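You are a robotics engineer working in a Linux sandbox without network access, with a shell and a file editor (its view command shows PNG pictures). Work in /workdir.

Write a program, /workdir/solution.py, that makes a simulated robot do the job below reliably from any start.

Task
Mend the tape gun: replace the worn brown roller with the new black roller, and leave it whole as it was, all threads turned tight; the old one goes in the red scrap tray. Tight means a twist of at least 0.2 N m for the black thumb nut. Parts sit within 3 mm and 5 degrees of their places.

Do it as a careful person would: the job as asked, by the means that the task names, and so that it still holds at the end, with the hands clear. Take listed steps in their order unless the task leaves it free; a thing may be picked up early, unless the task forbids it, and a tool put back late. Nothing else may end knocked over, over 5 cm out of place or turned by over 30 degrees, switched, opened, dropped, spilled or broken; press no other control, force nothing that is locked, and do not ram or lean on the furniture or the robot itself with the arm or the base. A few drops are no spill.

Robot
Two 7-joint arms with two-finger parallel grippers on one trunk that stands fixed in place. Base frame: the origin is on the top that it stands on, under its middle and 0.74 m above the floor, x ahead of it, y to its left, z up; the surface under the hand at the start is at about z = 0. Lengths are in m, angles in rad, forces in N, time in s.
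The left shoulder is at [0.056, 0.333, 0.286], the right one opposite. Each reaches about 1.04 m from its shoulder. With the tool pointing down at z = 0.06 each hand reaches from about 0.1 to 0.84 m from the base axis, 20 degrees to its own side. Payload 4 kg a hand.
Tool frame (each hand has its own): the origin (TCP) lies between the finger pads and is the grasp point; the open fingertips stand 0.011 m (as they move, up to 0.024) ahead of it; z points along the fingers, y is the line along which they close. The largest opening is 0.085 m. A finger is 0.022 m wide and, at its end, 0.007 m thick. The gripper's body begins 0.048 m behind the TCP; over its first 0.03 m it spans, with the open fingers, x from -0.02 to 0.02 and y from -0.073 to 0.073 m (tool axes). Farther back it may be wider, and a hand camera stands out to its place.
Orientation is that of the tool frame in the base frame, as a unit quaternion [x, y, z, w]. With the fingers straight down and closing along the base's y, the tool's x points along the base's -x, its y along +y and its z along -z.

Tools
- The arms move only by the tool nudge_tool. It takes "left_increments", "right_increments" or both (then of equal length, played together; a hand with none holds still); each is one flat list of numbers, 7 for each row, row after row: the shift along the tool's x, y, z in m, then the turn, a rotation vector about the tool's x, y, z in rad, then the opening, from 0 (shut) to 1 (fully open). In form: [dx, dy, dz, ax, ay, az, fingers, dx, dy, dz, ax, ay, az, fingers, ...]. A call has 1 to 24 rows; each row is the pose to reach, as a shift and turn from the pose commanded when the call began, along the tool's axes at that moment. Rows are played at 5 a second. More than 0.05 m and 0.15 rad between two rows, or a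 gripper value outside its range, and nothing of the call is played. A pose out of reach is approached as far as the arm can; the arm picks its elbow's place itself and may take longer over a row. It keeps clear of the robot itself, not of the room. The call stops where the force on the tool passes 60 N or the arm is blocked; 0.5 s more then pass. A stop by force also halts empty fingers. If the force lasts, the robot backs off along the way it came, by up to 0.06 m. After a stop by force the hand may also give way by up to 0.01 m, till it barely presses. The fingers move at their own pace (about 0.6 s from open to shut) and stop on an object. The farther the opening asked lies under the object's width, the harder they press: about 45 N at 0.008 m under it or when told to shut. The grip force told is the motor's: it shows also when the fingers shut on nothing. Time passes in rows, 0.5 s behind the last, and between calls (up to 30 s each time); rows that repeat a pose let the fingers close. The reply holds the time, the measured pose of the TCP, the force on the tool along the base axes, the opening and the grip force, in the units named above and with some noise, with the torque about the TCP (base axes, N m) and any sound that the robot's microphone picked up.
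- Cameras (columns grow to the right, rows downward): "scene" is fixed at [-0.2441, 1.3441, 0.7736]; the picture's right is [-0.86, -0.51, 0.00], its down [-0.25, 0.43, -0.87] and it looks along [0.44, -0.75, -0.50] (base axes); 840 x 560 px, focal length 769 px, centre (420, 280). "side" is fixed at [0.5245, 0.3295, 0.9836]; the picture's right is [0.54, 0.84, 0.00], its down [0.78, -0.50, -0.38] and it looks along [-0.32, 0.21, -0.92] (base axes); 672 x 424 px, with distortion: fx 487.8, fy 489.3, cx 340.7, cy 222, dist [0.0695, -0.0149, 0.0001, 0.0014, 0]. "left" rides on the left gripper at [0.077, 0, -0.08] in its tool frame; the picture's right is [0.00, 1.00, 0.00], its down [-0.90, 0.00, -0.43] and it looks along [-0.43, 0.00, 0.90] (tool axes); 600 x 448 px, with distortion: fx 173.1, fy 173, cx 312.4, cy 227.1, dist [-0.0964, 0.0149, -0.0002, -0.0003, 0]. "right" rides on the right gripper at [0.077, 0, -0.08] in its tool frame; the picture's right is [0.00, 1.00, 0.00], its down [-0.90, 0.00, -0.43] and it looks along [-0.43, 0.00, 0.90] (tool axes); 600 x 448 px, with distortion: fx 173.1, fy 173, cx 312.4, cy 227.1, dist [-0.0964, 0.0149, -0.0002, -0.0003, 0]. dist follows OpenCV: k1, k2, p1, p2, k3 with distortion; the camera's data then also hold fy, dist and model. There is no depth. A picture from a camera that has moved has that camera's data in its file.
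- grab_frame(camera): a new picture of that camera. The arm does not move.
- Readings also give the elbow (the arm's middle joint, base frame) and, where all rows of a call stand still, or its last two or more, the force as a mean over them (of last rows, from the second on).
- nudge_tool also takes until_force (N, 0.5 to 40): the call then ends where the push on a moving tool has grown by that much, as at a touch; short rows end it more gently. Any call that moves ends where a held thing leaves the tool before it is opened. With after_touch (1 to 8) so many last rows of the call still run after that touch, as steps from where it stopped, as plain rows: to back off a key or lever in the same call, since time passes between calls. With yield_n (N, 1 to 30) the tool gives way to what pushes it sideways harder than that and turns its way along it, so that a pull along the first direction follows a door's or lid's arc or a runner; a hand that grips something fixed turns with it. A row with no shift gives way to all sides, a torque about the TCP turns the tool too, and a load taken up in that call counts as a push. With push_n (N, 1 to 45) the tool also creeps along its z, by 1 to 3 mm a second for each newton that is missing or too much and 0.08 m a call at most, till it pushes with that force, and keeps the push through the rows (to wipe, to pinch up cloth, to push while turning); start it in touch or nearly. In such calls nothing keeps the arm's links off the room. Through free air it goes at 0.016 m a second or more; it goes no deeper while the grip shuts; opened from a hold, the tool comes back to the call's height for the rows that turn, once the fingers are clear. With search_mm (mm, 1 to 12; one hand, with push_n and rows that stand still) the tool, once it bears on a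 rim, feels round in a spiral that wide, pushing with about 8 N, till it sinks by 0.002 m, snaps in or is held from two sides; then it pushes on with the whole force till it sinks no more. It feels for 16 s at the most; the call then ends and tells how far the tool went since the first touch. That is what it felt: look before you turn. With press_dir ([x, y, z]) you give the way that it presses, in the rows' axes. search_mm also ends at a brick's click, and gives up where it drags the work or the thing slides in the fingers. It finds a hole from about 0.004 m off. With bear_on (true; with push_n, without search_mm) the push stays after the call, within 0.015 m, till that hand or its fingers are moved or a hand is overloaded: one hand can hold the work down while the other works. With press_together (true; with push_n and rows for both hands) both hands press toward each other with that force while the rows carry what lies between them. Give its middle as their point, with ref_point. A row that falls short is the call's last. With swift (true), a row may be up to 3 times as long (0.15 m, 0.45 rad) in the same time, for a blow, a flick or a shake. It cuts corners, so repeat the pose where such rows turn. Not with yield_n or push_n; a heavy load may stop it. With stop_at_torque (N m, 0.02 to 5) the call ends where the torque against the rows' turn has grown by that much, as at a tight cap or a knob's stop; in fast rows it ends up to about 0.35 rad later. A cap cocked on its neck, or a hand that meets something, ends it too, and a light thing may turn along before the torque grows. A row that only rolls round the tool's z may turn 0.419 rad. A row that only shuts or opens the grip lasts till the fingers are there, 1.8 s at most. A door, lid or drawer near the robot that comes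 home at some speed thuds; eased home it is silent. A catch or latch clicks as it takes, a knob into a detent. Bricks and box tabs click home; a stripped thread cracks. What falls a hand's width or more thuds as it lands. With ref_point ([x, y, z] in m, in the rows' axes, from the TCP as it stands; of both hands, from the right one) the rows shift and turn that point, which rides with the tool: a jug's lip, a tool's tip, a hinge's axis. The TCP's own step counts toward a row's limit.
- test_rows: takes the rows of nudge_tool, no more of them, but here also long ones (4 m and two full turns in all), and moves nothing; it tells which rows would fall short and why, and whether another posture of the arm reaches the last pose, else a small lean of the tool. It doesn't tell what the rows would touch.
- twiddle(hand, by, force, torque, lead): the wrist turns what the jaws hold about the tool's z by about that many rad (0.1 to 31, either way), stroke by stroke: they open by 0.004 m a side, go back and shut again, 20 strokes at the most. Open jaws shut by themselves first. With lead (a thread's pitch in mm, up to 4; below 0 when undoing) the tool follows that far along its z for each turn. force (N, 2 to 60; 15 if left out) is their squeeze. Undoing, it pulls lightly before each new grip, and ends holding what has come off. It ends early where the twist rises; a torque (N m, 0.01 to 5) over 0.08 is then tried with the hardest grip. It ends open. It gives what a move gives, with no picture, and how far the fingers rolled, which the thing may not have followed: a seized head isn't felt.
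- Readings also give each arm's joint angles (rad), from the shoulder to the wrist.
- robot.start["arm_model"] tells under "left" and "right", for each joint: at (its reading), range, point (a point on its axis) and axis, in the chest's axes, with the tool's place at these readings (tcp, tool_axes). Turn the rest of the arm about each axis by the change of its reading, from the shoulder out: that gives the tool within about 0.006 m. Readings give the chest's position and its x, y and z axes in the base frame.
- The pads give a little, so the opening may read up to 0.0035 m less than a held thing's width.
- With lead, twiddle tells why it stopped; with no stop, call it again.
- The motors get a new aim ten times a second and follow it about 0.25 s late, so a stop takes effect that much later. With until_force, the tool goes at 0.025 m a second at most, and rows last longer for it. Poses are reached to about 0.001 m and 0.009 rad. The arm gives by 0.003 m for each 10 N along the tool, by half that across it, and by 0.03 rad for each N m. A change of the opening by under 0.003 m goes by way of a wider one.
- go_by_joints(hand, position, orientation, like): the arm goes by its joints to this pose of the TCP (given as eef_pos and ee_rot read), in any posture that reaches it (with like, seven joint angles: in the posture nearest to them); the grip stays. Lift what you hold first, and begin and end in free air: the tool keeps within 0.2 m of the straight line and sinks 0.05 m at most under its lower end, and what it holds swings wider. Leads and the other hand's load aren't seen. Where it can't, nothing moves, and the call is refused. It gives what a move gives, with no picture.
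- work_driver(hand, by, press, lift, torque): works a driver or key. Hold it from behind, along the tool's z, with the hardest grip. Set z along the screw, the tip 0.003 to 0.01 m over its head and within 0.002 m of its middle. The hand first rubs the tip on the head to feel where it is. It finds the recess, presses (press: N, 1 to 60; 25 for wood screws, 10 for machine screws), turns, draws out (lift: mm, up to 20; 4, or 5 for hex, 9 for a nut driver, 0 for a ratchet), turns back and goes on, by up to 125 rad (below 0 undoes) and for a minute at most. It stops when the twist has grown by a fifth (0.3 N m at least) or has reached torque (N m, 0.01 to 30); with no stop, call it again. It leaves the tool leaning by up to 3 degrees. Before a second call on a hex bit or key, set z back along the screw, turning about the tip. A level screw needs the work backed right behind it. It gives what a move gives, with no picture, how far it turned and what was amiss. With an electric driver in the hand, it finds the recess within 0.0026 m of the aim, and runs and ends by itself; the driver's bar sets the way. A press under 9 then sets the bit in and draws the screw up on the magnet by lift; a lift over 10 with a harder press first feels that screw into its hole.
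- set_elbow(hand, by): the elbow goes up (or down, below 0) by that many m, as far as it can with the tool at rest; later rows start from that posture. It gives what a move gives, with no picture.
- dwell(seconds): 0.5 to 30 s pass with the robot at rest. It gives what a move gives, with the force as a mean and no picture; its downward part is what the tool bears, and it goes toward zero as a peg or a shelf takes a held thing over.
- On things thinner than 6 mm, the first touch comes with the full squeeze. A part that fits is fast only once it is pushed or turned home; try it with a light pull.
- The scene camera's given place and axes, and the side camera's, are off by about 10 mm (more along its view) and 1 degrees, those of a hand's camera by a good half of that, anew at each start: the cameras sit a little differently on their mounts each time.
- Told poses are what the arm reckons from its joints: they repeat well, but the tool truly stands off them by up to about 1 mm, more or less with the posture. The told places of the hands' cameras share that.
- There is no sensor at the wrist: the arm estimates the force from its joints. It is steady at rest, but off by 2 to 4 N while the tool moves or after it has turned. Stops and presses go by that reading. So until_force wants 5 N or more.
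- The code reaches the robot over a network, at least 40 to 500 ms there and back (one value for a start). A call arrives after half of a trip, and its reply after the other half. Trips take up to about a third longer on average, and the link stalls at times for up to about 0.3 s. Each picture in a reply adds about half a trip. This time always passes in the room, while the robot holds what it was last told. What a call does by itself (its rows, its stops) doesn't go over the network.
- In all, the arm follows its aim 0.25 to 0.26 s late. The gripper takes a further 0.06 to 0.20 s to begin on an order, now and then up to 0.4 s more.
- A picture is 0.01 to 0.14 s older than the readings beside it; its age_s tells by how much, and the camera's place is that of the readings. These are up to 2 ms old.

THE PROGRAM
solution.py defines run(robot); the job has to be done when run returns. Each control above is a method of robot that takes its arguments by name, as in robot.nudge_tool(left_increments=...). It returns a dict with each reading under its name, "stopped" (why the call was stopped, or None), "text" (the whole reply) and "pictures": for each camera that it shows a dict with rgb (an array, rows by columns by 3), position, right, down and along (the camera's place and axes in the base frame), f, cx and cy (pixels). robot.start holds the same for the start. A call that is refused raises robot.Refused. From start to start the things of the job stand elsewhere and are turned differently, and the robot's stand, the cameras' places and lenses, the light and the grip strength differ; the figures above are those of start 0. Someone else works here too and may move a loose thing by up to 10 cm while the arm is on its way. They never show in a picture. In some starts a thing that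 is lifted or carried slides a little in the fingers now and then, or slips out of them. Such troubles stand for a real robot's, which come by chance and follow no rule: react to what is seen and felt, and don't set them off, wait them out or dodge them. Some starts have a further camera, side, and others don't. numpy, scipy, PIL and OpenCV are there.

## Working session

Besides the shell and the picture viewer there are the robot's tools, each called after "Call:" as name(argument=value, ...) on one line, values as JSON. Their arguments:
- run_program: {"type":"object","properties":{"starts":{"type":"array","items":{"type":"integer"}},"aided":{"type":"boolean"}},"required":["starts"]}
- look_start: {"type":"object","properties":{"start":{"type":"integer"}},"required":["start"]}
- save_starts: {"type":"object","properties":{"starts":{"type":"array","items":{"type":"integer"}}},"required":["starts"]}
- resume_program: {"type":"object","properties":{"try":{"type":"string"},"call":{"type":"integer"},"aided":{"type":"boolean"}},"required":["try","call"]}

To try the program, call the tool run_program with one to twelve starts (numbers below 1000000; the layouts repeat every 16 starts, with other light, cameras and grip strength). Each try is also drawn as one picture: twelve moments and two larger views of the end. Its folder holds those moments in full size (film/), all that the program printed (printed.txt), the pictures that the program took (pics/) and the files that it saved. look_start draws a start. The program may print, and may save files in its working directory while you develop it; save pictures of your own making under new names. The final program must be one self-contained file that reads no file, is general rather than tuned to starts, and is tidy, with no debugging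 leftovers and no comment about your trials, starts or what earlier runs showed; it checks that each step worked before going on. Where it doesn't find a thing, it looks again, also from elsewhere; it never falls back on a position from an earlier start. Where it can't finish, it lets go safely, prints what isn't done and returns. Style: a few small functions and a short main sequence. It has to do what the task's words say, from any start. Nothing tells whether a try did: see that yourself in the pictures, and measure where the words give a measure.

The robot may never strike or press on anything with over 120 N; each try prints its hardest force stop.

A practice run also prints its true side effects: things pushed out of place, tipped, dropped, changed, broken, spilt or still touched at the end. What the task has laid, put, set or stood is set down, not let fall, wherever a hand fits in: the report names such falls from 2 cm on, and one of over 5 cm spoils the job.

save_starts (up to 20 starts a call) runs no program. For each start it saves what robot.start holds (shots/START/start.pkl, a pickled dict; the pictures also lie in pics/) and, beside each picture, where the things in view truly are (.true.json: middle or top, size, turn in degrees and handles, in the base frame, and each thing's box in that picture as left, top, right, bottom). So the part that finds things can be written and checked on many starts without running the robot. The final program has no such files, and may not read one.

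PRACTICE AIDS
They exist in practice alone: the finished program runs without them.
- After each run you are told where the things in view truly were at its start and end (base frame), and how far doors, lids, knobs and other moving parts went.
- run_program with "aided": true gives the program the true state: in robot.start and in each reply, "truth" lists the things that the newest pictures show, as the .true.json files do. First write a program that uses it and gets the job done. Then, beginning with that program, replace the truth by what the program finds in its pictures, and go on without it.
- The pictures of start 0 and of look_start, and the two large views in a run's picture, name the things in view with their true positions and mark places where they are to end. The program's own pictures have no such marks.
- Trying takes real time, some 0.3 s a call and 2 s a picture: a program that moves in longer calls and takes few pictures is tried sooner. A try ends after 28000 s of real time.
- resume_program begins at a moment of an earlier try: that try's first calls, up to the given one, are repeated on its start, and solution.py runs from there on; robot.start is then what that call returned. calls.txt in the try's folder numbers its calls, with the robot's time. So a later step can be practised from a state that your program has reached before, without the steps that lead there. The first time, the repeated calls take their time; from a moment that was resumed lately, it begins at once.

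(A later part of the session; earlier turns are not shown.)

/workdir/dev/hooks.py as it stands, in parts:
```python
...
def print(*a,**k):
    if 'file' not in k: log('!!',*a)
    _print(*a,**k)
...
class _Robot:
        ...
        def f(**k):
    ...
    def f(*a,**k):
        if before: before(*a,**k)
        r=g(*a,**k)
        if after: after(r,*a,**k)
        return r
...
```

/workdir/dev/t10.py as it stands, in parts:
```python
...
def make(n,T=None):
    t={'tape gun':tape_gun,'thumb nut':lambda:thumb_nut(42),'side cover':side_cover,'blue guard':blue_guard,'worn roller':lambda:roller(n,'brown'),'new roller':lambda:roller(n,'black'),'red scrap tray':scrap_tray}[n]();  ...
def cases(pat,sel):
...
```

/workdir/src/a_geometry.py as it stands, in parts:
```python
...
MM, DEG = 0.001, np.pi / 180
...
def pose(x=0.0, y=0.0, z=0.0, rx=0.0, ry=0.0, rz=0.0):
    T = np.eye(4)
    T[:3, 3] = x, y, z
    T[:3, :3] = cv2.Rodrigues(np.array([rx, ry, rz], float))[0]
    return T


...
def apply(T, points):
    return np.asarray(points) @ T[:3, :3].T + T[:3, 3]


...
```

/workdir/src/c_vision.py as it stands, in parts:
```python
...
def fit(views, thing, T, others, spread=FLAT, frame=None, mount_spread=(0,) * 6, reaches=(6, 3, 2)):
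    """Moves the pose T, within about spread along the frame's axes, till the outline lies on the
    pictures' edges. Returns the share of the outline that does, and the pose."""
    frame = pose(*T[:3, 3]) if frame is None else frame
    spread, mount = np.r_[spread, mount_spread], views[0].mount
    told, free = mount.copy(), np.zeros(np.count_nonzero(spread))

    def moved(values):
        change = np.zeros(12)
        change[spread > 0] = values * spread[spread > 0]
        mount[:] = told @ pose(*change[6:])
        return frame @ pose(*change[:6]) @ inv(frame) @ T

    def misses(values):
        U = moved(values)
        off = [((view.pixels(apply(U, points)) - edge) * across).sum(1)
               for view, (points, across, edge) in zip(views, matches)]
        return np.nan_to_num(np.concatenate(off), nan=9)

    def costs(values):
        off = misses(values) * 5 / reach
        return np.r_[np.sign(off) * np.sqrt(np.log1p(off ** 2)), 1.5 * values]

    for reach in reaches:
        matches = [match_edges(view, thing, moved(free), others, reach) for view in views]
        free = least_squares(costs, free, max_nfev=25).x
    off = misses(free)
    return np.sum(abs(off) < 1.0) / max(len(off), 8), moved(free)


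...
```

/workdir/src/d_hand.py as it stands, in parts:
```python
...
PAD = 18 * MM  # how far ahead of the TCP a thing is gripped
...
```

```bash
cd /workdir && cat src/f_job.py
```

```text
# ---------------------------------------------------------------- choosing how to hold things

SLIGHT = np.array([0, 12, -12, 24, -24]) * DEG  # leans of the tool against a part, for fitting it
STEEP = np.array([35, -35, 45, -45]) * DEG  # for standing it up
FLAT_ON = np.array([90, -90, 65, -65, 115, -115]) * DEG  # for moving it as it lies
# The outermost points of the camera, the gripper's body and the wrist, in the tool frame.
BULK = MM * np.array([(x, y * side, z) for side in (1, -1) for x, y, z in (
    (96, 21, -71), (106, 21, -92), (58, 21, -89), (-38, 25, -110), (-40, 30, -200), (40, 30, -200), (0, 50, -330))])
PRESS = 23  # N; pressed down like this, the gun bears a twist of about 0.4 N m before it turns
GIVE = 0.35 * MM  # the least that the arm gives for each newton
PITCH = MM
STROKE = 90 * DEG  # the cover's rib leaves the fingers little more room than this round a nut
AJAR = 11 * MM  # how much wider than a thing the fingers open to take it
CLEAR = 39 * MM  # their opening while they roll back round a nut


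def open_fingers(width):
    """Points on the fingers, in the tool frame, as they come down round a thing of this width."""
    gap = (width + AJAR) / MM / 2
    return MM * np.array(list(product(range(-11, 12, 2), (-gap - 7, -gap, gap, gap + 7), range(-12, 25, 3))))


def easiest(bench, tools, part):
    """Those of the tool poses that the hand should manage, the easiest and clearest first."""
    hand, others, fingers = bench.hand, bench.others(part), open_fingers(part.width)

    def cramped(tool):
        bulk = apply(tool, BULK)
        return (bulk[:, 2].min() < 0.024 or at_cells(bench.headroom, bulk).min() < 5 * MM
                or any(other.contains(bulk, 8 * MM).any() for other in others))

    def cost(tool):
        touching = sum(other.contains(apply(tool, fingers), 2 * MM).sum() for other in others)
        roll = abs(wrap(heading_of(tool) - 0.8 * hand.bearing(tool)))
        return roll + touching / 2 + 2 * cramped(tool) + 4 * abs(tool[2, 1])

    fair = [T for T in tools if T[2, 2] < -0.55 and abs(T[2, 1]) < 0.5 and abs(hand.roll(T)) < 160 * DEG
            and hand.slack(T) > 0 and hand.slack(at_height(T, HIGH)) > -8 * MM]
    return sorted((T for T in fair if T[2, 2] < -0.85 or not cramped(T)), key=cost)


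def turned(part, T):
    """The poses in which the part would stand just as well as at T."""
    return [T @ pose(rz=k * 2 * np.pi / part.symmetry) for k in range(part.symmetry)]


def grips(bench, part, T, leans):
    """Tool poses in the part's frame with which the hand should manage to take it at T."""
    count, fingers = max(part.symmetry, 2), open_fingers(part.width)
    for lean in leans:
        around = [facing(part.grip, part.turn + k * 2 * np.pi / count, lean) for k in range(count)]
        tools = [T @ grip for grip in around if not part.contains(apply(part.pose @ grip, fingers), -MM).any()]
        yield from (inv(T) @ tool for tool in easiest(bench, tools, part)[:3])


def plans(bench, part, goals, leans):
    """Grips, each with the tool's pose at one of the goals, for which the arm can go the whole way."""
    hand = bench.hand
    for grip in [inv(hand.hold)] if hand.part is part else grips(bench, part, part.pose, leans):
        ends = [tool for goal in goals
                for tool in easiest(bench, [T @ grip for T in turned(part, goal)], part)[:3]]
        if ends and hand.can_reach(part.pose @ grip, bench.vantage()):
            yield from ((grip, end) for end in ends if hand.can_reach(part.pose @ grip, end, bench.vantage()))


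def across(hand, gun_pose):
    """The heading in the gun's frame, along the cover's rib, that suits this hand."""
    return np.copysign(90 * DEG, wrap(hand.bearing(gun_pose) - heading_of(gun_pose)))


def work_slack(bench, hand, T):
    """By how much the hand could do all the work on a gun that stands at T."""
    grips = [(nut, swing) for nut in bench.nuts for swing in (-STROKE / 2, STROKE / 2)] + [(bench.old, 0)]
    tools = [T @ part.seat @ facing(part.grip, across(hand, T) + swing) for part, swing in grips]
    return min(min(hand.slack(tool), hand.slack(at_height(tool, HIGH))) for tool in tools)


def free_places(bench, part, attitude, taker):
    """Poses on the bare bench, near the gun, in which the hand can leave the part for the taker."""
    room, heading = bench.room(), heading_of(bench.gun.pose)
    cells = BENCH[::5, ::5][((room > 0.055) & (bench.headroom > 0.1))[::5, ::5]]
    spots = [spot for spot in sorted(cells, key=lambda spot: norm(spot - bench.gun.pose[:3, 3]))
             if all(hand.slack(facing(spot + [0, 0, z], heading + turn)) > 0.02 for hand in {bench.hand, taker}
                    for turn in (0, across(hand, bench.gun.pose)) for z in (0.01, HIGH))]
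    for turn in np.array([0, 45, -45, 90, -90, 135, -135, 180])[:1 if part.symmetry > 1 and upright(attitude) else 8]:
        local = pose(rz=heading + turn * DEG) @ pose(*-apply(attitude, part.grip)[:2]) @ attitude
        corners = apply(local, part.corners())
        left = [spot for spot in spots if at_cells(room, corners + spot).min() > 18 * MM]
        for _ in range(4):
            yield from (pose(*spot) @ local for spot in left[:1])
            left = [spot for spot in left if norm(spot - left[0]) > 0.08]


# ---------------------------------------------------------------- handling

def reach_for(bench, thing, grip, width):
    """Closes in on a grip given in the thing's frame, looking on the way, and ends with the fingers round it."""
    hand = bench.hand
    hand.opening = width + AJAR
    hand.travel(thing.pose @ grip)
    for height in (30 * MM, 18 * MM):
        bench.look(thing)
        hand.move(raised(thing.pose @ grip, height), step=0.02)
    if not hand.move(thing.pose @ grip, step=4 * MM, until_force=8):
        if hand.pose[2, 3] > (thing.pose @ grip)[2, 3] + 3 * MM:
            raise Trouble(f'the fingers met something at the {thing.name}')


def grasp(hand, part, grip):
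    """Closes the fingers on a part, at about the grip given in the part's frame."""
    hand.fingers(part.width - 9 * MM)
    if abs(hand.reading('width') - part.width) > 3 * MM:
        raise Trouble(f'the fingers did not close on the {part.name}')
    x, _, z, _, lean, _ = parts_of(inv(hand.pose) @ part.pose @ grip)
    hand.part, hand.hold = part, pose(x, 0, z, 0, lean, 0) @ inv(grip)


def take(bench, part, grip):
    if part.mounted is None:
        reach_for(bench, part, grip, part.width)
    else:
        reach_for(bench, bench.gun, part.mounted @ grip, part.width)
    grasp(bench.hand, part, grip)
    if part.mounted is not None:
        draw_off(bench, part)


def draw_off(bench, part):
    """Draws the held part straight up off its pins, and sees that the gun stays behind."""
    hand, start = bench.hand, bench.hand.pose
    seat, part.mounted = part.mounted, None
    hand.move(raised(start, 8 * MM), step=2 * MM)
    share, T = fit([hand.view()], bench.gun, bench.gun.pose, bench.others(bench.gun),
                   [3 * MM] * 3 + [2 * DEG] * 3)
    if share > SEEN and (T @ seat)[2, 3] > seat[2, 3] + 3.5 * MM:
        hand.move(start, step=2 * MM, until_force=8)
        hand.let_go()
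        part.mounted = seat
        raise Trouble(f'the {part.name} is still fast on the gun')
    hand.move(raised(start, part.rise + 4 * MM), step=5 * MM)


def carry(bench, part, goals, leans):
    """Takes a part to above one of the goals. Returns its pose there; None if the hand can't do it."""
    for grip, end in plans(bench, part, goals, leans):
        if bench.hand.part is not part:
            take(bench, part, grip)
        bench.hand.travel(end)
        return end @ inv(grip)
    return None


def set_down(bench, goal):
    """Lowers the held part till it stands at the goal, lets go, and sees that it stands there."""
    hand, part = bench.hand, bench.hand.part
    tool = goal @ inv(hand.hold)
    hand.move(raised(tool, 50 * MM), step=0.02)
    hand.move(raised(tool, 6 * MM), step=5 * MM, until_force=10)
    hand.move(raised(tool, -5 * MM), step=MM, until_force=5)
    if part.pose[2, 3] > goal[2, 3] + 12 * MM:
        raise Trouble(f'the {part.name} met something on its way down')
    hand.let_go()
    part.pose = goal
    hand.move(raised(hand.pose, 60 * MM), step=0.015)
    bench.look(part)


def feed(bench, seat):
    """Brings the held part over its pins and starts it on them; seat is in the gun's frame."""
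    hand, part = bench.hand, bench.hand.part

    def tool(height):
        return raised(bench.gun.pose @ seat, part.rise + height) @ inv(hand.hold)

    for height in (5 * MM, 2.5 * MM):
        bench.look(bench.gun)
        hand.move(tool(height), step=5 * MM, until_force=10)
    hand.move(tool(0.5 * MM), until_force=10)
    hand.move(tool(-5 * MM), step=MM, until_force=5)
    if hand.pose[2, 3] > tool(-3 * MM)[2, 3]:
        hand.play([(np.eye(4), hand.opening)] * 2, push_n=8, search_mm=3,
                  press_dir=(-hand.pose[2, :3]).tolist())
    return hand.pose[2, 3] < tool(-3 * MM)[2, 3]


def slide_home(bench, seat):
    """Guides the held part down its pins. True if it got to its seat, or to the start of its thread."""
    hand, part = bench.hand, bench.hand.part
    for force in (6, 10, 15):
        if not part.thread:
            bench.look(bench.gun)
        home = raised(bench.gun.pose @ seat, part.thread) @ inv(hand.hold)
        down = raised(hand.pose, home[2, 3] - hand.pose[2, 3] - 1.5 * MM)
        hand.move(down, step=2.5 * MM, until_force=force)
        if hand.pose[2, 3] < home[2, 3] + 2 * MM:
            return True
    return False


def height_on_gun(bench, part):
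    """Looks, and returns how far a part on the gun stands above its seat."""
    view = bench.look(bench.gun)
    share, T = fit([view], part, part.pose, bench.others(part), (0.2 * MM, 0.2 * MM, 5 * MM, 0, 0, 0))
    if share < SEEN:
        raise Trouble(f'the {part.name} does not show in its place')
    return T[2, 3] - part.seat[2, 3]


def nut_grip(bench, nut, height, way):
    """The tool pose in the gun's frame at which a stroke begins; way is 1 to tighten, -1 to undo."""
    heading = across(bench.hand, bench.gun.pose) + way * STROKE / 2
    return raised(nut.seat, np.clip(height, 0, nut.thread)) @ facing(nut.grip, heading)


def begin_stroke(bench, nut, height, way):
    hand = bench.hand
    hand.opening = CLEAR
    tool = bench.gun.pose @ nut_grip(bench, nut, height, way)
    if norm((tool - hand.anchor)[:2, 3]) < 4 * MM:  # the fingers centre the nut; following it would walk the gun
        tool[:2, 3] = hand.anchor[:2, 3]
    hand.anchor = tool
    hand.move(tool)


def spin(bench, nut, way, goal):
    """Runs a nut along the free part of its thread, stroke by stroke, to a height above its seat."""
    hand = bench.hand
    rolls = [pose(z=(1 + 2 * way) * k * 0.03 * MM, rz=way * k * STROKE / 4) for k in (0, 1, 2, 3, 4, 4)]
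    stroke = [(roll, nut.width - 3 * MM) for roll in rolls] + [(roll, CLEAR) for roll in rolls[4::-1]]
    while way * (nut.height - goal) > 0:
        begin_stroke(bench, nut, nut.height, way)
        nut.mounted = raised(nut.mounted, -way * PITCH * STROKE / (2 * np.pi))
        hand.play(stroke)
        if hand.reply['stopped']:
            raise Trouble('the hand was stopped while it turned a thumb nut')
        bench.look(bench.gun)


def wrench(bench, nut, way, tenths=10):
    """Turns a nut, a tenth of a stroke at a time, while pressing the gun onto the bench.
    True if the gun, held like that, turns along with the nut."""
    hand, gun, step = bench.hand, bench.gun, way * STROKE / 10
    begin_stroke(bench, nut, 3.3 * MM, way)
    hand.fingers(0)
    depth, heading, follows = 0, heading_of(gun.pose), False
    for turn in [0] * 3 + [step] * tenths:
        sink = min((PRESS - hand.push()) * GIVE, 25 * MM - depth)
        depth, before = depth + sink, hand.pose
        hand.play([(pose(z=sink * share, rz=turn * share), 0) for share in (0.5, 1)])
        if turn:
            view, along = hand.view(), pose(*before[:2, 3], rz=-turn) @ pose(*-before[:2, 3]) @ gun.pose
            share, T = max((track([view], bench.whole_gun(), T, []) for T in (gun.pose, along)), key=first)
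            bench.note(gun, T)
            follows = way * wrap(heading - heading_of(T)) > 4 * DEG
            if follows or share < SEEN or hand.pose[2, 3] < hand.anchor[2, 3] - 3.5 * MM:
                break
    held = hand.push() > 0.7 * PRESS and hand.pose[2, 3] > hand.anchor[2, 3] - 5 * MM
    hand.play([(pose(z=-depth * share), 0) for share in (0.4, 0.8, 0.8, 0.8)]
              + [(pose(z=-depth * share), CLEAR) for share in (0.8, 1)])
    bench.look(gun)
    return follows and held


def slide_gun(bench, goal):
    """Slides the gun over the bench by its handle."""
    hand, gun = bench.hand, bench.gun
    grip = facing((0.070, -0.086, 0.022), across(hand, gun.pose) + 12 * DEG)
    reach_for(bench, gun, grip, 0.034)
    hand.fingers(0.02)
    hand.move(goal @ inv(gun.pose) @ hand.pose, step=5 * MM, until_force=20)
    hand.let_go()
    hand.move(at_height(hand.pose, HIGH))
    bench.note(gun, goal)
    bench.look(gun)


# ---------------------------------------------------------------- the steps of the job

def get_ready(bench):
    """Finds the gun, brings the better hand over it, and slides it into easy reach if need be."""
    gun = bench.gun
    if bench.place is None:
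        views = [View(bench.robot.grab_frame(camera=camera)['pictures'][camera])
                 for camera in bench.robot.start['pictures'] if camera in ('scene', 'side')]
        views += [hand.view() for hand in bench.hands]
        found = [c for view in views for c in candidates(view, bench.whole_gun(), [])]
        if not found:
            raise Trouble('the tape gun is nowhere to be seen')
        _, T = max(found, key=first)
        bench.note(gun, T)
        bench.hands.sort(key=lambda hand: (-min(work_slack(bench, hand, T), 0.01), norm(hand.shoulder - T[:3, 3])))
        bench.use(bench.hands[0])
        bench.place = gun.pose
    if bench.hand.part is None:
        bench.use(bench.hands[0])
    if work_slack(bench, bench.hand, gun.pose) < -2 * MM and bench.hand.part is None:
        room = bench.room(without=[gun] + [part for part in bench.parts if part.mounted is not None])
        outline = bench.whole_gun().corners()
        outline = np.r_[outline, *np.linspace(outline[:8], np.roll(outline[:8], 1, 0), 8)]
        for T in nearby(pose(*gun.pose[:2, 3], rz=heading_of(bench.place)), 0.15):
            way = np.concatenate(np.linspace(apply(gun.pose, outline), apply(T, outline), 6))
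            if at_cells(room, way).min() > 5 * MM and work_slack(bench, bench.hand, T) > 8 * MM:
                return slide_gun(bench, T)


def unscrew(bench, nut):
    """Loosens a nut, runs it up its thread, lifts it off with the last stroke and sets it aside."""
    hand = bench.hand
    if nut.mounted is not None:
        reach_for(bench, bench.gun, nut_grip(bench, nut, nut.height, -1), nut.width)
        if nut.height == 0 and wrench(bench, nut, -1, tenths=8):
            raise Trouble('a thumb nut does not come loose')
        spin(bench, nut, -1, nut.thread)
        begin_stroke(bench, nut, nut.thread, -1)
        grasp(hand, nut, inv(nut.mounted) @ nut_grip(bench, nut, nut.thread, -1))
        hand.move(hand.pose @ pose(z=-0.3 * MM, rz=-STROKE))
        draw_off(bench, nut)
    set_aside(bench, nut)


def shift(bench, part, taker, lying=False):
    """Stands a part on a free place, or lays it there so that it can be stood up. False if the hand can't."""
    places = list(free_places(bench, part, part.resting(part.pose) if lying else np.eye(4), taker))
    if lying:
        places = [T for T in places if list(grips(bench, part, T, STEEP))]
    goal = carry(bench, part, places, FLAT_ON if lying else [*SLIGHT, *STEEP])
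    if goal is not None:
        bench.look_in_hand(bench.hand.view())
        set_down(bench, goal)
    return goal is not None


def set_aside(bench, part, taker=None):
    """Stands a part on a free place of the bench, with either hand."""
    taker = taker or bench.hands[0]
    if part.pose is None:
        bench.find(part)
    for hand in (bench.hand, bench.other_hand(bench.hand))[:1 if bench.hand.part else 2]:
        bench.use(hand)
        if shift(bench, part, taker):
            return
        if not upright(part.pose) and shift(bench, part, hand, lying=True) and shift(bench, part, taker):
            return
    raise Trouble(f'the {part.name} cannot be brought to a free place')


def bring(bench, part, goal):
    """Carries a part to above the goal, by way of the bench if it must be stood up or handed over.
    Returns the turn about its z that it is to have there."""
    if part.pose is None:
        bench.find(part)
    there = carry(bench, part, [goal], SLIGHT)
    for hand in bench.hands:
        if there is None:
            set_aside(bench, part, hand)
            bench.use(hand)
            there = carry(bench, part, [goal], SLIGHT)
    if there is None:
        raise Trouble(f'the {part.name} cannot be brought to its place')
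    return inv(goal) @ there


def scrap(bench, part):
    """Stands a part in the middle of the red tray."""
    tray, floor = bench.tray, pose(z=4 * MM)
    if tray.pose is None:
        bench.find(tray)
    turn = bring(bench, part, tray.pose @ floor)
    bench.look(tray)
    set_down(bench, tray.pose @ floor @ turn)


def put_on(bench, part):
    """Puts a part over its pins and down onto its seat; a nut, onto the start of its thread."""
    if part.mounted is None:
        seat = part.seat @ bring(bench, part, bench.gun.pose @ part.seat)
        if not (feed(bench, seat) and slide_home(bench, seat)):
            bench.hand.move(at_height(bench.hand.pose, HIGH), step=5 * MM)
            set_aside(bench, part)
            raise Trouble(f'the {part.name} does not go onto its pins')
        bench.hand.let_go()
        part.mounted = raised(part.seat, part.thread)
        bench.hand.move(at_height(bench.hand.pose, 0.115), step=0.01)
    height = height_on_gun(bench, part)
    if height > part.thread + 3 * MM:
        part.mounted = raised(part.seat, height)
        set_aside(bench, part)
        raise Trouble(f'the {part.name} did not sit in its place')


def screw_on(bench, nut):
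    """Puts a nut on its stud and runs it down to just short of the cover."""
    put_on(bench, nut)
    reach_for(bench, bench.gun, nut_grip(bench, nut, nut.height, 1), nut.width)
    spin(bench, nut, 1, MM)
    height = height_on_gun(bench, nut)
    if height > 3.5 * MM:
        nut.mounted = raised(nut.seat, height - 1.5 * MM)
        raise Trouble('a thumb nut has not taken its thread')


def tighten(bench, nut):
    reach_for(bench, bench.gun, nut_grip(bench, nut, 3.3 * MM, 1), nut.width)
    if not any(wrench(bench, nut, 1) for _ in range(10)):
        raise Trouble('a thumb nut does not get tight')
    nut.mounted = nut.seat


def put_back(bench, gun):
    """Slides the gun back to its place, if the work has shifted it."""
    shift = parts_of(inv(bench.place) @ gun.pose)
    if norm(shift[:3]) > 15 * MM or abs(shift[5]) > 10 * DEG:
        slide_gun(bench, bench.place)


def back_off(bench):
    """Lets go of anything that is not being carried, and rises clear."""
    hand = bench.hand
    if hand:
        if hand.part is None and hand.reading('gripper_force') > 2:
            hand.let_go()
        hand.move(at_height(hand.pose, HIGH), step=0.01)


def withdraw(bench):
    """Sets down whatever the hand still holds, and lifts the hand well clear of the work."""
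    if bench.hand.part:
        set_aside(bench, bench.hand.part)
    bench.hand.travel(bench.vantage())


def attempt(bench, step, *things):
    """Does a step, beginning it again after a trouble. True if it got done."""
    for _ in range(6):
        try:
            back_off(bench)
            if step not in (put_back, withdraw):
                get_ready(bench)
            step(bench, *things)
            return True
        except (Trouble, bench.robot.Refused) as trouble:
            print(f'{step.__name__}: {trouble}')
    return False


def run(robot):
    bench = Bench(robot)
    steps = [(unscrew, nut) for nut in bench.nuts]
    steps += [(set_aside, bench.cover), (set_aside, bench.guard), (scrap, bench.old)]
    steps += [(put_on, part) for part in (bench.new, bench.guard, bench.cover)]
    steps += [(screw_on, nut) for nut in bench.nuts]
    finish = [(tighten, nut) for nut in bench.nuts] + [(put_back, bench.gun)]
    while steps and attempt(bench, *steps[0]):
        steps.pop(0)
    left = steps + finish if steps else [step for step in finish if not attempt(bench, *step)]
    if bench.hand:
        attempt(bench, withdraw)
    for step, thing in left:
        print(f'Not done: {step.__name__} the {thing.name}'.replace('_', ' '))
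```

```bash
cd /workdir && cat dev/hooks.py dev/build.sh dev/x3.py dev/t10.py dev/common.py dev/hold.py dev/lg.sh dev/ed.py dev/show.py dev/refit.py; ls runs | tail -30; ls runs/023_start30 runs/023_start30/pics | head -80
```

```text
# ======== dev hooks
import time as _t, traceback as _tb, pickle as _pk
_T0=_t.time(); _LOG=open('log.txt','w'); _S=dict(t=0,n=0,truth=[],b=None,pic=0)
def log(*a): print(f"[{_S['n']} {_S['t']:.0f}s]",*a,file=_LOG,flush=True)
_print=print
def print(*a,**k):
    if 'file' not in k: log('!!',*a)
    _print(*a,**k)
_OFF={'tape gun':('orange tape gun',(56.1,-29.1,36)),'thumb nut':('black thumb nut',(0,0,6.5)),'side cover':('orange side cover',(-11,0,8)),'blue guard':('blue guard',(-16.1,6.5,25.2)),'worn roller':('worn brown roller',(0,0,23)),'new roller':('new black roller',(0,0,23)),'red scrap tray':('red scrap tray',(0,0,11))}
def _f(v,d=1): return '('+' '.join(f'{x:.{d}f}' for x in np.ravel(v))+')'
def _err(th,T=None):
    T=th.pose if T is None else T
    if T is None: return 'None'
    n,o=_OFF[th.name]; c=apply(T,np.array(o)*MM); ts=[t for t in _S['truth'] if t['name']==n and 'centre' in t]
    s=f"{_f(T[:3,3]/MM)} {heading_of(T)/DEG:.1f}d tilt {np.degrees(np.arccos(min(1,T[2,2]))):.1f}"
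    if ts:
        t=min(ts,key=lambda t:norm(c-t['centre'])); s+=f" err {_f((c-t['centre'])/MM)} true {t['yaw']:.0f}d {t['tilt']}"
    return s
def _rel(nut):
    n=min((t for t in _S['truth'] if t['name']=='black thumb nut'),key=lambda t:norm(nut.pose[:3,3]-t['centre']),default=None)
    g=[t for t in _S['truth'] if t['name']=='orange tape gun']
    return f"rel {(n['yaw']-g[0]['yaw']+180)%360-180:.0f}" if n and g else ''
class _Robot:
    def __init__(s,r): s.r=r; s.start=r.start; s.Refused=r.Refused; _S['truth']=r.start.get('truth',[])
    def __getattr__(s,name):
        def f(**k):
            r=getattr(s.r,name)(**k); _S['n']+=1; _S['t']=r.get('t',_S['t'])
            if r.get('truth'):
                for t in r['truth']:
                    old=[norm(np.subtract(o['centre'],t['centre'])) for o in _S['truth'] if o['name']==t['name'] and 'centre' in o and 'centre' in t]
                    h=_S['b'] and _S['b'].hand; held=h and h.part and _OFF[h.part.name][0]==t['name']
                    if old and min(old)>0.005 and not held: log('   MOVED',t['name'],t['centre'],t['yaw'],t['tilt'],f'by {min(old)*1000:.0f}')
                _S['truth']=r['truth']
            if name=='grab_frame': _S['pic']+=1
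            if name=='test_rows' and 'short' in r['text']: log('   test',r['text'][:130])
            if name=='nudge_tool':
                side='left' if 'left_increments' in k else 'right'; o={a:b for a,b in k.items() if 'incr' not in a and a!='press_dir'}
                extra=[l[:170] for l in r['text'].split('\n') if not l.startswith(('left_','right_','left joints','right joints','chest','t:')) and 'as much as was asked' not in l and ('stops so far' not in l or l!=_S.get('so'))]
                _S['so']=([l for l in r['text'].split('\n') if 'stops so far' in l]+[0])[0]
                if r['stopped'] or extra or 'push_n' in k: log('   call',o,_f(np.array(r[side+'_eef_pos'])/MM),'F',r[side+'_contact_force'],'T',r[side+'_wrist_torque'][2],'w',r[side+'_width'],r[side+'_gripper_force'],'STOP' if r['stopped'] else '',extra or '')
            return r
        return f
def _wrap(owner,name,before=None,after=None):
    g=owner[name] if isinstance(owner,dict) else getattr(owner,name)
    def f(*a,**k):
        if before: before(*a,**k)
        r=g(*a,**k)
        if after: after(r,*a,**k)
        return r
    f.__name__=name
    owner.__setitem__(name,f) if isinstance(owner,dict) else setattr(owner,name,f)
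_FITS=[]
def _afterfit(r,views,th,T,others,spread=FLAT,*a,**k):
    log(f"  p{_S['pic']} fit",th.name,''.join(c for c,s in zip('xyzabc',spread) if s),f'{r[0]:.2f}',_err(th,r[1]),'mount '+_f(parts_of(views[0].mount)/([MM]*3+[DEG]*3),2) if 'mount_spread' in k else '')
    v=views[-1]; _FITS.append(dict(pic=_S['pic'],name=th.name,share=r[0],T=r[1],T0=T,spread=spread,told=v.told,mount=v.mount.copy(),others=[(o.name,o.pose) for o in others],truth=_S['truth'],width=_S['b'].hand.reading('width'),tool=_S['b'].hand.pose,calib='mount_spread' in k))
_wrap(globals(),'fit',after=_afterfit)
_wrap(globals(),'attempt',before=lambda b,s,*t:(_S.update(b=b),log('STEP',s.__name__,*[x.name for x in t],f'rt {_t.time()-_T0:.0f}')),after=lambda *a:_pk.dump(_FITS,open('fits.pkl','wb')))
_wrap(globals(),'carry',after=lambda r,b,p,g,l:log('  CARRY',p.name,len(g),'goals ->',None if r is None else _err(p)+f" h {heading_of(b.hand.pose)/DEG:.0f} lean {np.degrees(np.arcsin(b.hand.pose[2,0])):.0f}"))
_wrap(Bench,'use',before=lambda b,h:h is b.hand or log(' USE',h.side,_err(b.gun)))
for _n in ('take','feed','slide_home'):
    _wrap(globals(),_n,after=lambda r,b,*a,n=_n:log(' ',n.upper(),r if isinstance(r,(bool,np.bool_)) else '',_err(b.hand.part),'tool',_f(b.hand.pose[:3,3]/MM),f"h {heading_of(b.hand.pose)/DEG:.0f} lean {np.degrees(np.arcsin(b.hand.pose[2,0])):.0f} w {b.hand.reading('width')} g {b.hand.reading('gripper_force')}"))
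_wrap(globals(),'slide_gun',before=lambda b,g:log(' SLIDE',_f((g-b.gun.pose)[:2,3]/MM)))
_wrap(globals(),'wrench',after=lambda r,b,n,*a,**k:log('  WRENCH',a,r,_err(n)))
def _afterplay(r,h,steps,**k):
    if len(steps)==2 and steps[0][1]==0: log('  PRESS',f"{h.pose[2,3]/MM:.1f}",h.push(),h.reading('wrist_torque')[2],*[_rel(n) for n in _S['b'].nuts if n.pose is not None and norm((n.pose-h.pose)[:2,3])<0.02])
_wrap(Hand,'play',after=_afterplay)
_SEARCH=[]
def _aftersearch(r,b,views,th):
    if not isinstance(th,Part): return
    enc=lambda v:dict({k:x for k,x in v.lens.items() if k!='rgb'},png=cv2.imencode('.png',v.lens['rgb'])[1],mount=v.mount.copy(),tool=v.blinds[0].pose)
    if sum(s['name']==th.name and s['lost']==_S.get('lost') for s in _SEARCH)<6:
        _SEARCH.append(dict(name=th.name,index=b.parts.index(th),lost=_S.get('lost'),pic=_S['pic'],views=[enc(v) for v in views],width=b.hand.reading('width'),found=th.pose,gun=b.gun.pose,parts=[(p.pose,p.mounted) for p in b.parts],truth=_S['truth'],where=_S.get('where')))
        _pk.dump(_SEARCH,open('search.pkl','wb'))
_wrap(Bench,'search',after=_aftersearch)
_wrap(Hand,'play',before=lambda h,*a,**k:h.part and _S.update(lost=_S['n'],where=h.part.pose))
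_run=run
def run(robot):
    try: _run(_Robot(robot)); log('END',f'rt {_t.time()-_T0:.0f}')
    except BaseException: log(_tb.format_exc()); _pk.dump(_FITS,open('fits.pkl','wb')); raise
cd /workdir; if [ "$1" = final ]; then cat src/*.py > solution.py; else cat src/*.py dev/hooks.py $@ > solution.py; fi; python -c "exec(open('/workdir/solution.py').read().replace(\"open('log.txt','w')\",'None'))" && wc -l solution.py
python dev/undef.py

# drop test on the layouts that are not listed
_KEEP=[(0.234,0.241),(0.357,0.168),(0.214,0.076),(0.285,0.073),(0.22,0.135)]
_rng=np.random.default_rng(); _DROPS={}; _travel=Hand.travel
def _droptravel(h,tool):
    p=h.part; key=(id(p),_S.get('step'))
    if p is None or not _S['drop'] or tool[2,3]>0.2 or key in _DROPS: return _travel(h,tool)
    _DROPS[key]=1
    a,m,e=h.route(h.pose,tool); u=np.clip(_rng.uniform(-0.15,1.15),0,1)
    A,B,v=(a,m,2*u) if u<0.5 else (m,e,2*u-1)
    P=A@pose(*parts_of(inv(A)@B)*v); P[2,3]=0.15
    d=(e-a)[:3,3]*[1,1,0]; d/=norm(d); sp=_rng.uniform(0.015,0.048)
    t=_rng.normal(size=2); t*=_rng.choice([0,10,20,35])*DEG/norm(t)
    P=pose(*(P[:3,3]-2*sp*d))@pose(rx=t[0],ry=t[1])@pose(*-P[:3,3])@P
    if not h.can_reach(P): return _travel(h,tool)
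    h.move(a,*([m] if u>0.5 else []),P)
    log('  DROP',p.name,f'u {u:.2f} speed {sp*5:.2f} tilt {norm(t)/DEG:.0f}',_f(P[:3,3]/MM))
    S=h.pose
    h.play([(inv(S)@pose(*d*sp*k)@S,h.opening if k<2 else p.width+0.035) for k in (1,2,3)])
    h.play([(np.eye(4),max(p.width-0.009,0))])
Hand.travel=_droptravel
_wrap(globals(),'attempt',before=lambda b,s,*t:_S.update(step=s.__name__))
_tighten=tighten
def tighten(b,n):
    if not _S['drop']: _tighten(b,n)
_screw=screw_on
def screw_on(b,n): put_on(b,n) if _S['drop'] else _screw(b,n)
_run3=run
def run(robot):
    g=[t for t in robot.start['truth'] if t['name']=='orange tape gun'][0]['centre']
    _S['drop']=min(norm(np.subtract(g[:2],k)) for k in _KEEP)>0.012
    _run3(robot)
exec(open('dev/common.py').read())
import os
O={'tape gun':('orange tape gun',(56.1,-29.1,36)),'thumb nut':('black thumb nut',(0,0,6.5)),'side cover':('orange side cover',(-11,0,8)),'blue guard':('blue guard',(-16.1,6.5,25.2)),'worn roller':('worn brown roller',(0,0,23)),'new roller':('new black roller',(0,0,23))}
def make(n,T=None):
    t={'tape gun':tape_gun,'thumb nut':lambda:thumb_nut(42),'side cover':side_cover,'blue guard':blue_guard,'worn roller':lambda:roller(n,'brown'),'new roller':lambda:roller(n,'black'),'red scrap tray':scrap_tray}[n](); t.pose=T; return t
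def cases(pat,sel):
    for d in sorted(glob.glob(pat)):
        if not os.path.exists(d+'/fits.pkl'): continue
        done=set()
        for f in pickle.load(open(d+'/fits.pkl','rb')):
            p=glob.glob(f"{d}/pics/{f['pic']:03d}_*t.png")
            if p and f['name'] in O and sel(f) and (f['pic'],f['name']) not in done:
                done.add((f['pic'],f['name']))
                n,o=O[f['name']]; ts=[t for t in f['truth'] if t['name']==n]
                if ts:
                    f['true']=np.array(min(ts,key=lambda t:norm(apply(f['T'],np.array(o)*MM)-t['centre']))['centre']); f['o']=np.array(o)*MM; f['run']=d[5:]
                    v=View(load(p[0]),f['mount'].copy(),[gripper(f['tool'],f['width'])])
                    if np.allclose(v.told,f['told'],atol=1e-3): yield f,v
if __name__=='__main__':
  src=open('src/c_vision.py').read()
  C=list(cases('runs/02[13]_start*',lambda f:f['spread'][1]==0 and f['share']>0.55))
  for g in (1,1.6,2.2):
    exec(src.replace("    best = fall.argmax(1)\n",f"    lin=((rgb**{g})*contrast[:,None]).sum(2); best=(lin[:,:-16]-lin[:,16:])[shown].argmax(1)\n"))
    R={}
    for f,v in C:
        th=make(f['name']); T0=f['T'].copy(); T0[:3,3]+=f['true']-apply(T0,f['o'])
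        s,T=fit([v],th,T0,[make(*o) for o in f['others']],np.array([MM,0,1.5*MM,0,3*DEG,0])*2,f['tool']@pose(z=PAD),reaches=(4,2,2))
        R.setdefault(f['name'],[]).append([*((apply(T,f['o'])-f['true'])@f['tool'][:3,:3])[[0,2]]/MM,s])
    for k,v in R.items(): print(g,k,len(v),np.round(np.mean(v,0),2),np.round(np.std(v,0),2))
import sys,glob,pickle,json,time; sys.path.insert(0,'dev')
from util import load, Image
for _f in sorted(glob.glob('src/*.py')): exec(compile(open(_f).read(),_f,'exec'))
GP=np.load('dev/gunposes.npy')
def truths(i):
    d={}
    for f in glob.glob(f'shots/{i}/pics/*.true.json'):
        j=json.load(open(f)); j=j if isinstance(j,list) else j.get('things',j)
        for t in j:
            if 'centre' in t: d[t['name']]=t
    return d
PAL={'bench':(230,210,170),'brown':(120,80,30),'tan':(200,160,0),'orange':(255,110,0),'red':(220,0,60),'green':(0,170,0),'blue':(0,0,255),'black':(0,0,0)}
def labelmap(v):
    im=np.full(BENCH.shape,255,np.uint8); im[v.map['any']]=(170,190,200)
    for k,c in PAL.items(): im[v.map[k]]=c
    return im
def draw(v,items,sc=3,crop=(170,90,470,330)):
    im=cv2.resize(v.lens['rgb'],None,fx=sc,fy=sc,interpolation=cv2.INTER_CUBIC)
    for thing,T,others in items:
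        p,a,e=match_edges(v,thing,T,others,2)
        for u in v.pixels(apply(T,p)): cv2.circle(im,tuple(np.clip((u+0.5)*sc,-9,9999).astype(int)),1,(0,255,0),-1)
        for u in e[~np.isnan(e[:,0])]: cv2.circle(im,tuple(np.clip((u+0.5)*sc,-9,9999).astype(int)),0,(255,255,255),-1)
    return im[crop[1]*sc:crop[3]*sc,crop[0]*sc:crop[2]*sc]
def grid(ims,cols,out):
    ims=list(ims); ims+=[ims[0]*0]*(-len(ims)%cols)
    Image.fromarray(np.vstack([np.hstack(ims[k:k+cols]) for k in range(0,len(ims),cols)])).save(out)
CAM = np.eye(4); CAM[:3] = np.transpose([[0,1,0],[-0.9020,0,-0.4317],[-0.4317,0,0.9020],[0.0774,0,-0.0797]])
def handview(p,w=0.085,mount=None):
    v=View(load(p) if isinstance(p,str) else p,np.eye(4) if mount is None else mount); v.blinds=[gripper(v.told@inv(CAM),w)]; return v
import pickle,sys,glob,numpy as np
O={'thumb nut':('black thumb nut',(0,0,6.5)),'side cover':('orange side cover',(-11,0,8)),'blue guard':('blue guard',(-16.1,6.5,25.2)),'worn roller':('worn brown roller',(0,0,23)),'new roller':('new black roller',(0,0,23))}
for d in sorted(glob.glob(sys.argv[1])):
    F=pickle.load(open(d+'/fits.pkl','rb')); out={}
    for f in F:
        if f['name'] in O and f['spread'][1]==0 and f['share']>0.55:
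            n,o=O[f['name']]; c=f['T']@np.r_[np.array(o)/1000,1]; ts=[t for t in f['truth'] if t['name']==n]
            if not ts: continue
            t=min(ts,key=lambda t:np.linalg.norm(c[:3]-t['centre'])); I=np.linalg.inv(f['tool'])
            out.setdefault(f['name'],[]).append((I@(c-np.r_[t['centre'],1]))[:3]*1000)
    print(d[5:],' '.join(f"{k.split()[-1][:3] if 'roller' not in k else k[:3]} {np.mean(v,0)[0]:.1f},{np.mean(v,0)[2]:.1f}" for k,v in out.items()))
# usage: lg.sh run_start from to  : compact log
n=$(printf %03d ${1%_*}); sed -n "/$2/,/$3/p" runs/${n}_start${1#*_}/log.txt | grep -v "fit tape gun xyc [01].[09]\|MOVED \(new\|blue\|orange side\|black\|worn\).*by [0-9]$" | sed -E 's/\([-0-9. ]*\) (-?[0-9.]+d)/\1/; s/tilt 0.0 //; s/ +/ /g' | cut -c1-${W:-170}
def ed(f,*pairs):
    import glob
    f,=glob.glob(f'/workdir/src/{f}_*.py'); s=open(f).read()
    for a,b in zip(pairs[::2],pairs[1::2]):
        assert s.count(a)==1,(s.count(a),a); s=s.replace(a,b)
    open(f,'w').write(s)
def cut(f,a,b,new):
    import glob
    f,=glob.glob(f'/workdir/src/{f}_*.py'); s=open(f).read()
    assert s.count(a)==1,(s.count(a),a); i=s.index(a); j=s.index(b,i) if b else len(s)
    open(f,'w').write(s[:i]+new+s[j:])
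# usage: show.py cols run:pic ...   overlays of all fits made on that picture
exec(open('dev/common.py').read())
MK={'tape gun':tape_gun,'thumb nut':lambda:thumb_nut(0),'side cover':side_cover,'blue guard':blue_guard,'worn roller':lambda:roller('worn roller','brown'),'new roller':lambda:roller('new roller','black'),'red scrap tray':scrap_tray}
def mk(n,T=None): t=MK[n](); t.pose=T; return t
def pics(d): return sorted((f for f in glob.glob(d+'/pics/*.png') if '/000_' not in f),key=lambda f:int(f.split('/')[-1].split('_')[0]))
def viewof(d,f):
    return View(load(pics(d)[f['pic']-1]),f['mount'].copy(),[gripper(f['tool'],f['width'])])
if __name__=='__main__':
    ims=[]; import os; full=os.environ.get('FULL')
    for a in sys.argv[2:]:
        r,ps=a.split(':'); n,s=r.split('_'); d=f'runs/{int(n):03d}_start{s}'; F=pickle.load(open(d+'/fits.pkl','rb'))
        for p in ps.split(','):
            fs=[f for f in F if f['pic']==int(p)]
            v=viewof(d,fs[-1]) if fs else View(load(pics(d)[int(p)-1]))
            it=[(mk(f['name']),f['T'],[mk(*o) for o in f['others']]) for f in {f['name']:f for f in sorted(fs,key=lambda f:f['share'])}.values()]
            im=cv2.resize(draw(v,it,1,(0,0,999,999)),(600,448)) if full else draw(v,it,3,(210,150,410,310)).copy()
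            cv2.putText(im,f'{r}:{p}',(3,14),0,0.5,(255,255,0)); ims.append(im)
    grid(ims,int(sys.argv[1]),'v/a.png')
# usage: refit.py name run...   redo the recorded fits of that thing with the current code
src=open('dev/show.py').read(); __name__='x'; exec(src)
h=open('dev/hooks.py').read(); _S={}; exec(h[h.index('_OFF='):h.index('class _Robot')])
for r in sys.argv[2:]:
    n,s=r.split('_'); d=f'runs/{int(n):03d}_start{s}'
    for f in pickle.load(open(d+'/fits.pkl','rb')):
        if sys.argv[1] in f['name'] and not f['calib']:
            th=mk(f['name']); _S['truth']=f['truth']; held=f['spread'][1]==0
            sh,T=fit([viewof(d,f)],th,f['T0'],[mk(*o) for o in f['others']],f['spread'],f['tool']@pose(z=PAD) if held else None)
            print(r,f['pic'],'held' if held else '',f"{f['share']:.2f}->{sh:.2f}",_err(th,T))
020_start1
020_start13
020_start5
021_start17
021_start19
021_start20
021_start21
021_start22
021_start23
021_start25
021_start26
021_start27
021_start29
021_start30
021_start31
022_start21
023_start21
023_start22
023_start25
023_start29
023_start30
023_start32
023_start33
023_start35
023_start40
023_start43
023_start44
023_start47
024_start22
025_start22
runs/023_start30:
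calls.txt
film
film.png
fits.pkl
log.txt
pics
printed.txt
search.pkl
solution.py

runs/023_start30/pics:
000_left.json
000_left.png
000_right.json
000_right.png
000_scene.json
000_scene.png
000_side.json
000_side.png
001_scene.json
001_scene.png
002_side.json
002_side.png
003_left.json
003_left.png
004_right.json
004_right.png
015_right.json
015_right.png
019_right.json
019_right.png
023_right.json
023_right.png
026_right.json
026_right.png
030_right.json
030_right.png
034_right.json
034_right.png
038_right.json
038_right.png
042_right.json
042_right.png
045_right.json
045_right.png
049_right.json
049_right.png
052_right.json
052_right.png
054_right.json
054_right.png
063_right.json
063_right.png
065_right.json
065_right.png
067_right.json
067_right.png
078_right.json
078_right.png
081_right.json
081_right.png
083_right.json
083_right.png
085_right.json
085_right.png
087_right.json
087_right.png
090_right.json
090_right.png
092_right.json
092_right.png
094_right.json
094_right.png
096_right.json
096_right.png
1000_right.json
1000_right.png
1002_right.json
1002_right.png
```

View /workdir/start0/pics/000_scene.png

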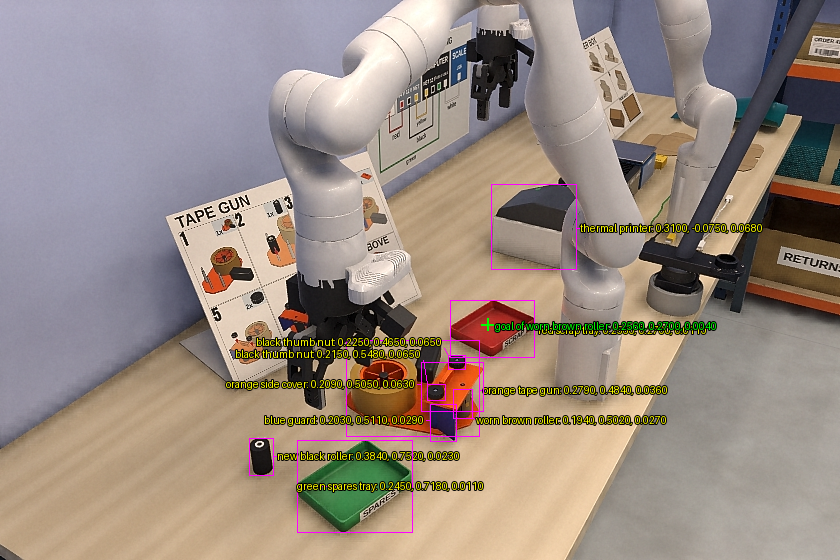

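```bash
cd /workdir && ls runs/023_start30/pics | grep -c png; grep -c "" runs/023_start30/calls.txt; grep -c grab_frame runs/023_start30/calls.txt; python - <<'E'
s=open('dev/t10.py').read()
s=s.replace("""        done=set()
""","""        done=set(); P=sorted((f for f in glob.glob(d+'/pics/*.png') if '/000_' not in f),key=lambda f:int(f.split('/')[-1].split('_')[0]))
""").replace("""p=glob.glob(f"{d}/pics/{f['pic']:03d}_*t.png")""","p=P[f['pic']-1:f['pic']]")
open('dev/t10.py','w').write(s)
E
time python dev/t10.py
```

```text
357
1080
353
1 thumb nut 84 [-0.43  0.31  0.95] [0.64 0.7  0.08]
1 side cover 57 [-0.01  0.89  0.84] [0.64 1.08 0.11]
1 blue guard 55 [ 0.56 -0.6   0.81] [0.78 1.3  0.1 ]
1 worn roller 15 [-1.4   2.1   0.87] [0.69 0.73 0.09]
1 new roller 51 [-1.28  1.89  0.96] [0.84 0.78 0.09]
1.6 thumb nut 84 [ 0.   -0.18  0.95] [0.63 0.66 0.09]
1.6 side cover 57 [-0.02  0.59  0.86] [0.66 1.06 0.1 ]
1.6 blue guard 55 [ 1.12 -1.33  0.8 ] [0.73 1.24 0.1 ]
1.6 worn roller 15 [-1.15  1.85  0.85] [0.65 0.73 0.09]
1.6 new roller 51 [-0.85  1.42  0.95] [0.73 0.58 0.09]
2.2 thumb nut 84 [ 0.34 -0.57  0.94] [0.62 0.59 0.09]
2.2 side cover 57 [-0.07  0.33  0.83] [0.72 1.13 0.08]
2.2 blue guard 55 [ 1.33 -1.63  0.79] [0.68 1.14 0.09]
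2.2 worn roller 15 [-0.97  1.7   0.83] [0.64 0.74 0.09]
2.2 new roller 51 [-0.49  1.03  0.91] [0.69 0.57 0.08]
real	0m24.586s
user	0m23.412s
sys	0m0.777s
```

```bash
cd /workdir && cp -r src src_bak_025 && cat > dev/t11.py <<'E'
src=open('dev/t10.py').read(); __name__='x'; exec(src)
vs=open('src/c_vision.py').read()
vs=vs.replace("np.r_[spread, mount_spread], views","np.r_[spread, mount_spread, BLEED], views").replace("change = np.zeros(12)","change = np.zeros(13)").replace("pose(*change[6:])","pose(*change[6:12])").replace("np.nan_to_num(np.concatenate(off), nan=9)","np.nan_to_num(np.concatenate(off) + BLEED * values[-1], nan=9)")
exec(vs)
C=list(cases('runs/02[13]_start*',lambda f:f['spread'][1]==0 and f['share']>0.55))
rng=np.random.default_rng(0)
for BLEED,sx,sz in ((1e-4,1,1.5),(0.5,1,1.5),(0.5,0.5,2),(1,0.5,2),(1,0.7,2)):
  for dx,dz in ((0,0),(0,3),(2,0)):
    R={}
    for f,v in C:
        th=make(f['name']); T0=f['T'].copy(); T0[:3,3]+=f['true']-apply(T0,f['o'])-f['tool'][:3,:3]@[dx*MM,0,dz*MM]
        s,T=fit([v],th,T0,[make(*o) for o in f['others']],np.array([sx*MM,0,sz*MM,0,3*DEG,0]),f['tool']@pose(z=PAD),reaches=(4,2,2))
        R.setdefault(f['name'],[]).append([*((apply(T,f['o'])-f['true'])@f['tool'][:3,:3])[[0,2]]/MM,s])
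    print(BLEED,sx,sz,'slide',dx,dz,' | '.join(f"{k[:5]} {np.round(np.mean(v,0),1)}{np.round(np.std(v,0)[:2],1)}" for k,v in R.items()))
E
time python dev/t11.py
```

```text
0.0001 1 1.5 slide 0 0 thumb [-0.3  0.1  1. ][0.4 0.5] | side  [-0.   0.9  0.8][0.6 1. ] | blue  [ 0.4 -0.3  0.8][0.6 0.9] | worn  [-1.   1.6  0.9][0.6 0.6] | new r [-0.9  1.4  0.9][0.6 0.6]
0.0001 1 1.5 slide 0 3 thumb [ 0.5 -0.9  0.9][0.4 0.5] | side  [0.  0.7 0.8][0.6 1.1] | blue  [ 0.7 -0.9  0.8][0.8 1.1] | worn  [-0.6  0.8  0.8][0.8 0.9] | new r [-0.5  0.7  0.9][0.6 0.8]
0.0001 1 1.5 slide 2 0 thumb [-1.1  1.1  0.9][0.4 0.5] | side  [-0.2  1.   0.8][0.5 1.1] | blue  [ 0.2 -0.   0.8][0.6 0.8] | worn  [-1.4  1.9  0.8][0.6 0.8] | new r [-1.4  2.   1. ][0.6 0.6]
0.5 1 1.5 slide 0 0 thumb [-0.2 -0.   1. ][0.3 0.5] | side  [0.2 0.6 0.9][0.6 0.9] | blue  [ 0.4 -0.3  0.8][0.6 1. ] | worn  [-0.3  0.7  0.9][0.5 0.8] | new r [-0.4  0.8  1. ][0.5 0.6]
0.5 1 1.5 slide 0 3 thumb [ 0.7 -1.2  0.9][0.3 0.5] | side  [0.3 0.2 0.8][0.6 1. ] | blue  [ 0.8 -1.   0.8][0.6 0.9] | worn  [ 0.4 -0.4  0.8][0.5 0.8] | new r [ 0.3 -0.2  0.9][0.5 0.6]
0.5 1 1.5 slide 2 0 thumb [-1.2  1.3  1. ][0.4 0.5] | side  [-0.1  0.9  0.8][0.5 1.1] | blue  [0.1 0.2 0.8][0.6 0.9] | worn  [-1.2  1.7  0.8][0.5 0.9] | new r [-1.3  1.9  1. ][0.6 0.7]
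0.5 0.5 2 slide 0 0 thumb [-0.  -0.1  1. ][0.1 0.8] | side  [0.2 0.6 0.9][0.5 1. ] | blue  [ 0.3 -0.1  0.8][0.4 0.8] | worn  [-0.1  0.5  0.9][0.2 0.9] | new r [-0.2  0.6  0.9][0.2 0.8]
0.5 0.5 2 slide 0 3 thumb [ 0.1 -0.5  1. ][0.1 0.7] | side  [0.2 0.5 0.8][0.5 1.1] | blue  [ 0.5 -0.5  0.8][0.4 0.8] | worn  [0.1 0.  0.8][0.3 0.9] | new r [-0.   0.3  0.9][0.2 0.7]
0.5 0.5 2 slide 2 0 thumb [-1.8  2.   0.9][0.1 0.8] | side  [-0.8  1.4  0.8][0.6 1.2] | blue  [-0.5  1.1  0.8][0.5 0.8] | worn  [-1.6  2.2  0.8][0.3 1. ] | new r [-1.8  2.5  1. ][0.3 0.8]
1 0.5 2 slide 0 0 thumb [-0.  -0.2  1. ][0.1 0.8] | side  [0.2 0.6 0.9][0.5 1. ] | blue  [ 0.2 -0.1  0.8][0.4 0.9] | worn  [-0.1  0.5  0.9][0.2 0.9] | new r [-0.2  0.6  0.9][0.2 0.8]
1 0.5 2 slide 0 3 thumb [ 0.2 -0.5  1. ][0.1 0.8] | side  [0.3 0.4 0.9][0.5 1.1] | blue  [ 0.4 -0.4  0.8][0.4 0.9] | worn  [ 0.1 -0.   0.8][0.3 0.9] | new r [0.  0.3 0.9][0.2 0.7]
1 0.5 2 slide 2 0 thumb [-1.8  2.   0.9][0.1 0.8] | side  [-0.8  1.5  0.8][0.6 1.4] | blue  [-0.7  1.3  0.8][0.5 0.9] | worn  [-1.6  2.2  0.8][0.3 1. ] | new r [-1.8  2.5  1. ][0.3 0.8]
1 0.7 2 slide 0 0 thumb [-0.1 -0.1  1. ][0.2 0.7] | side  [0.2 0.6 0.9][0.6 1. ] | blue  [ 0.3 -0.1  0.8][0.6 1. ] | worn  [-0.2  0.6  0.9][0.4 0.9] | new r [-0.2  0.7  0.9][0.3 0.7]
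1 0.7 2 slide 0 3 thumb [ 0.3 -0.7  1. ][0.2 0.7] | side  [0.3 0.3 0.9][0.6 1.2] | blue  [ 0.5 -0.6  0.8][0.5 0.9] | worn  [ 0.1 -0.1  0.8][0.4 0.9] | new r [0.1 0.2 0.9][0.3 0.7]
1 0.7 2 slide 2 0 thumb [-1.7  1.8  1. ][0.2 0.7] | side  [-0.5  1.2  0.8][0.6 1.3] | blue  [-0.3  0.8  0.8][0.6 1. ] | worn  [-1.5  2.2  0.9][0.4 1. ] | new r [-1.6  2.4  1. ][0.4 0.8]
real	2m0.549s
user	2m0.206s
sys	0m0.520s
```

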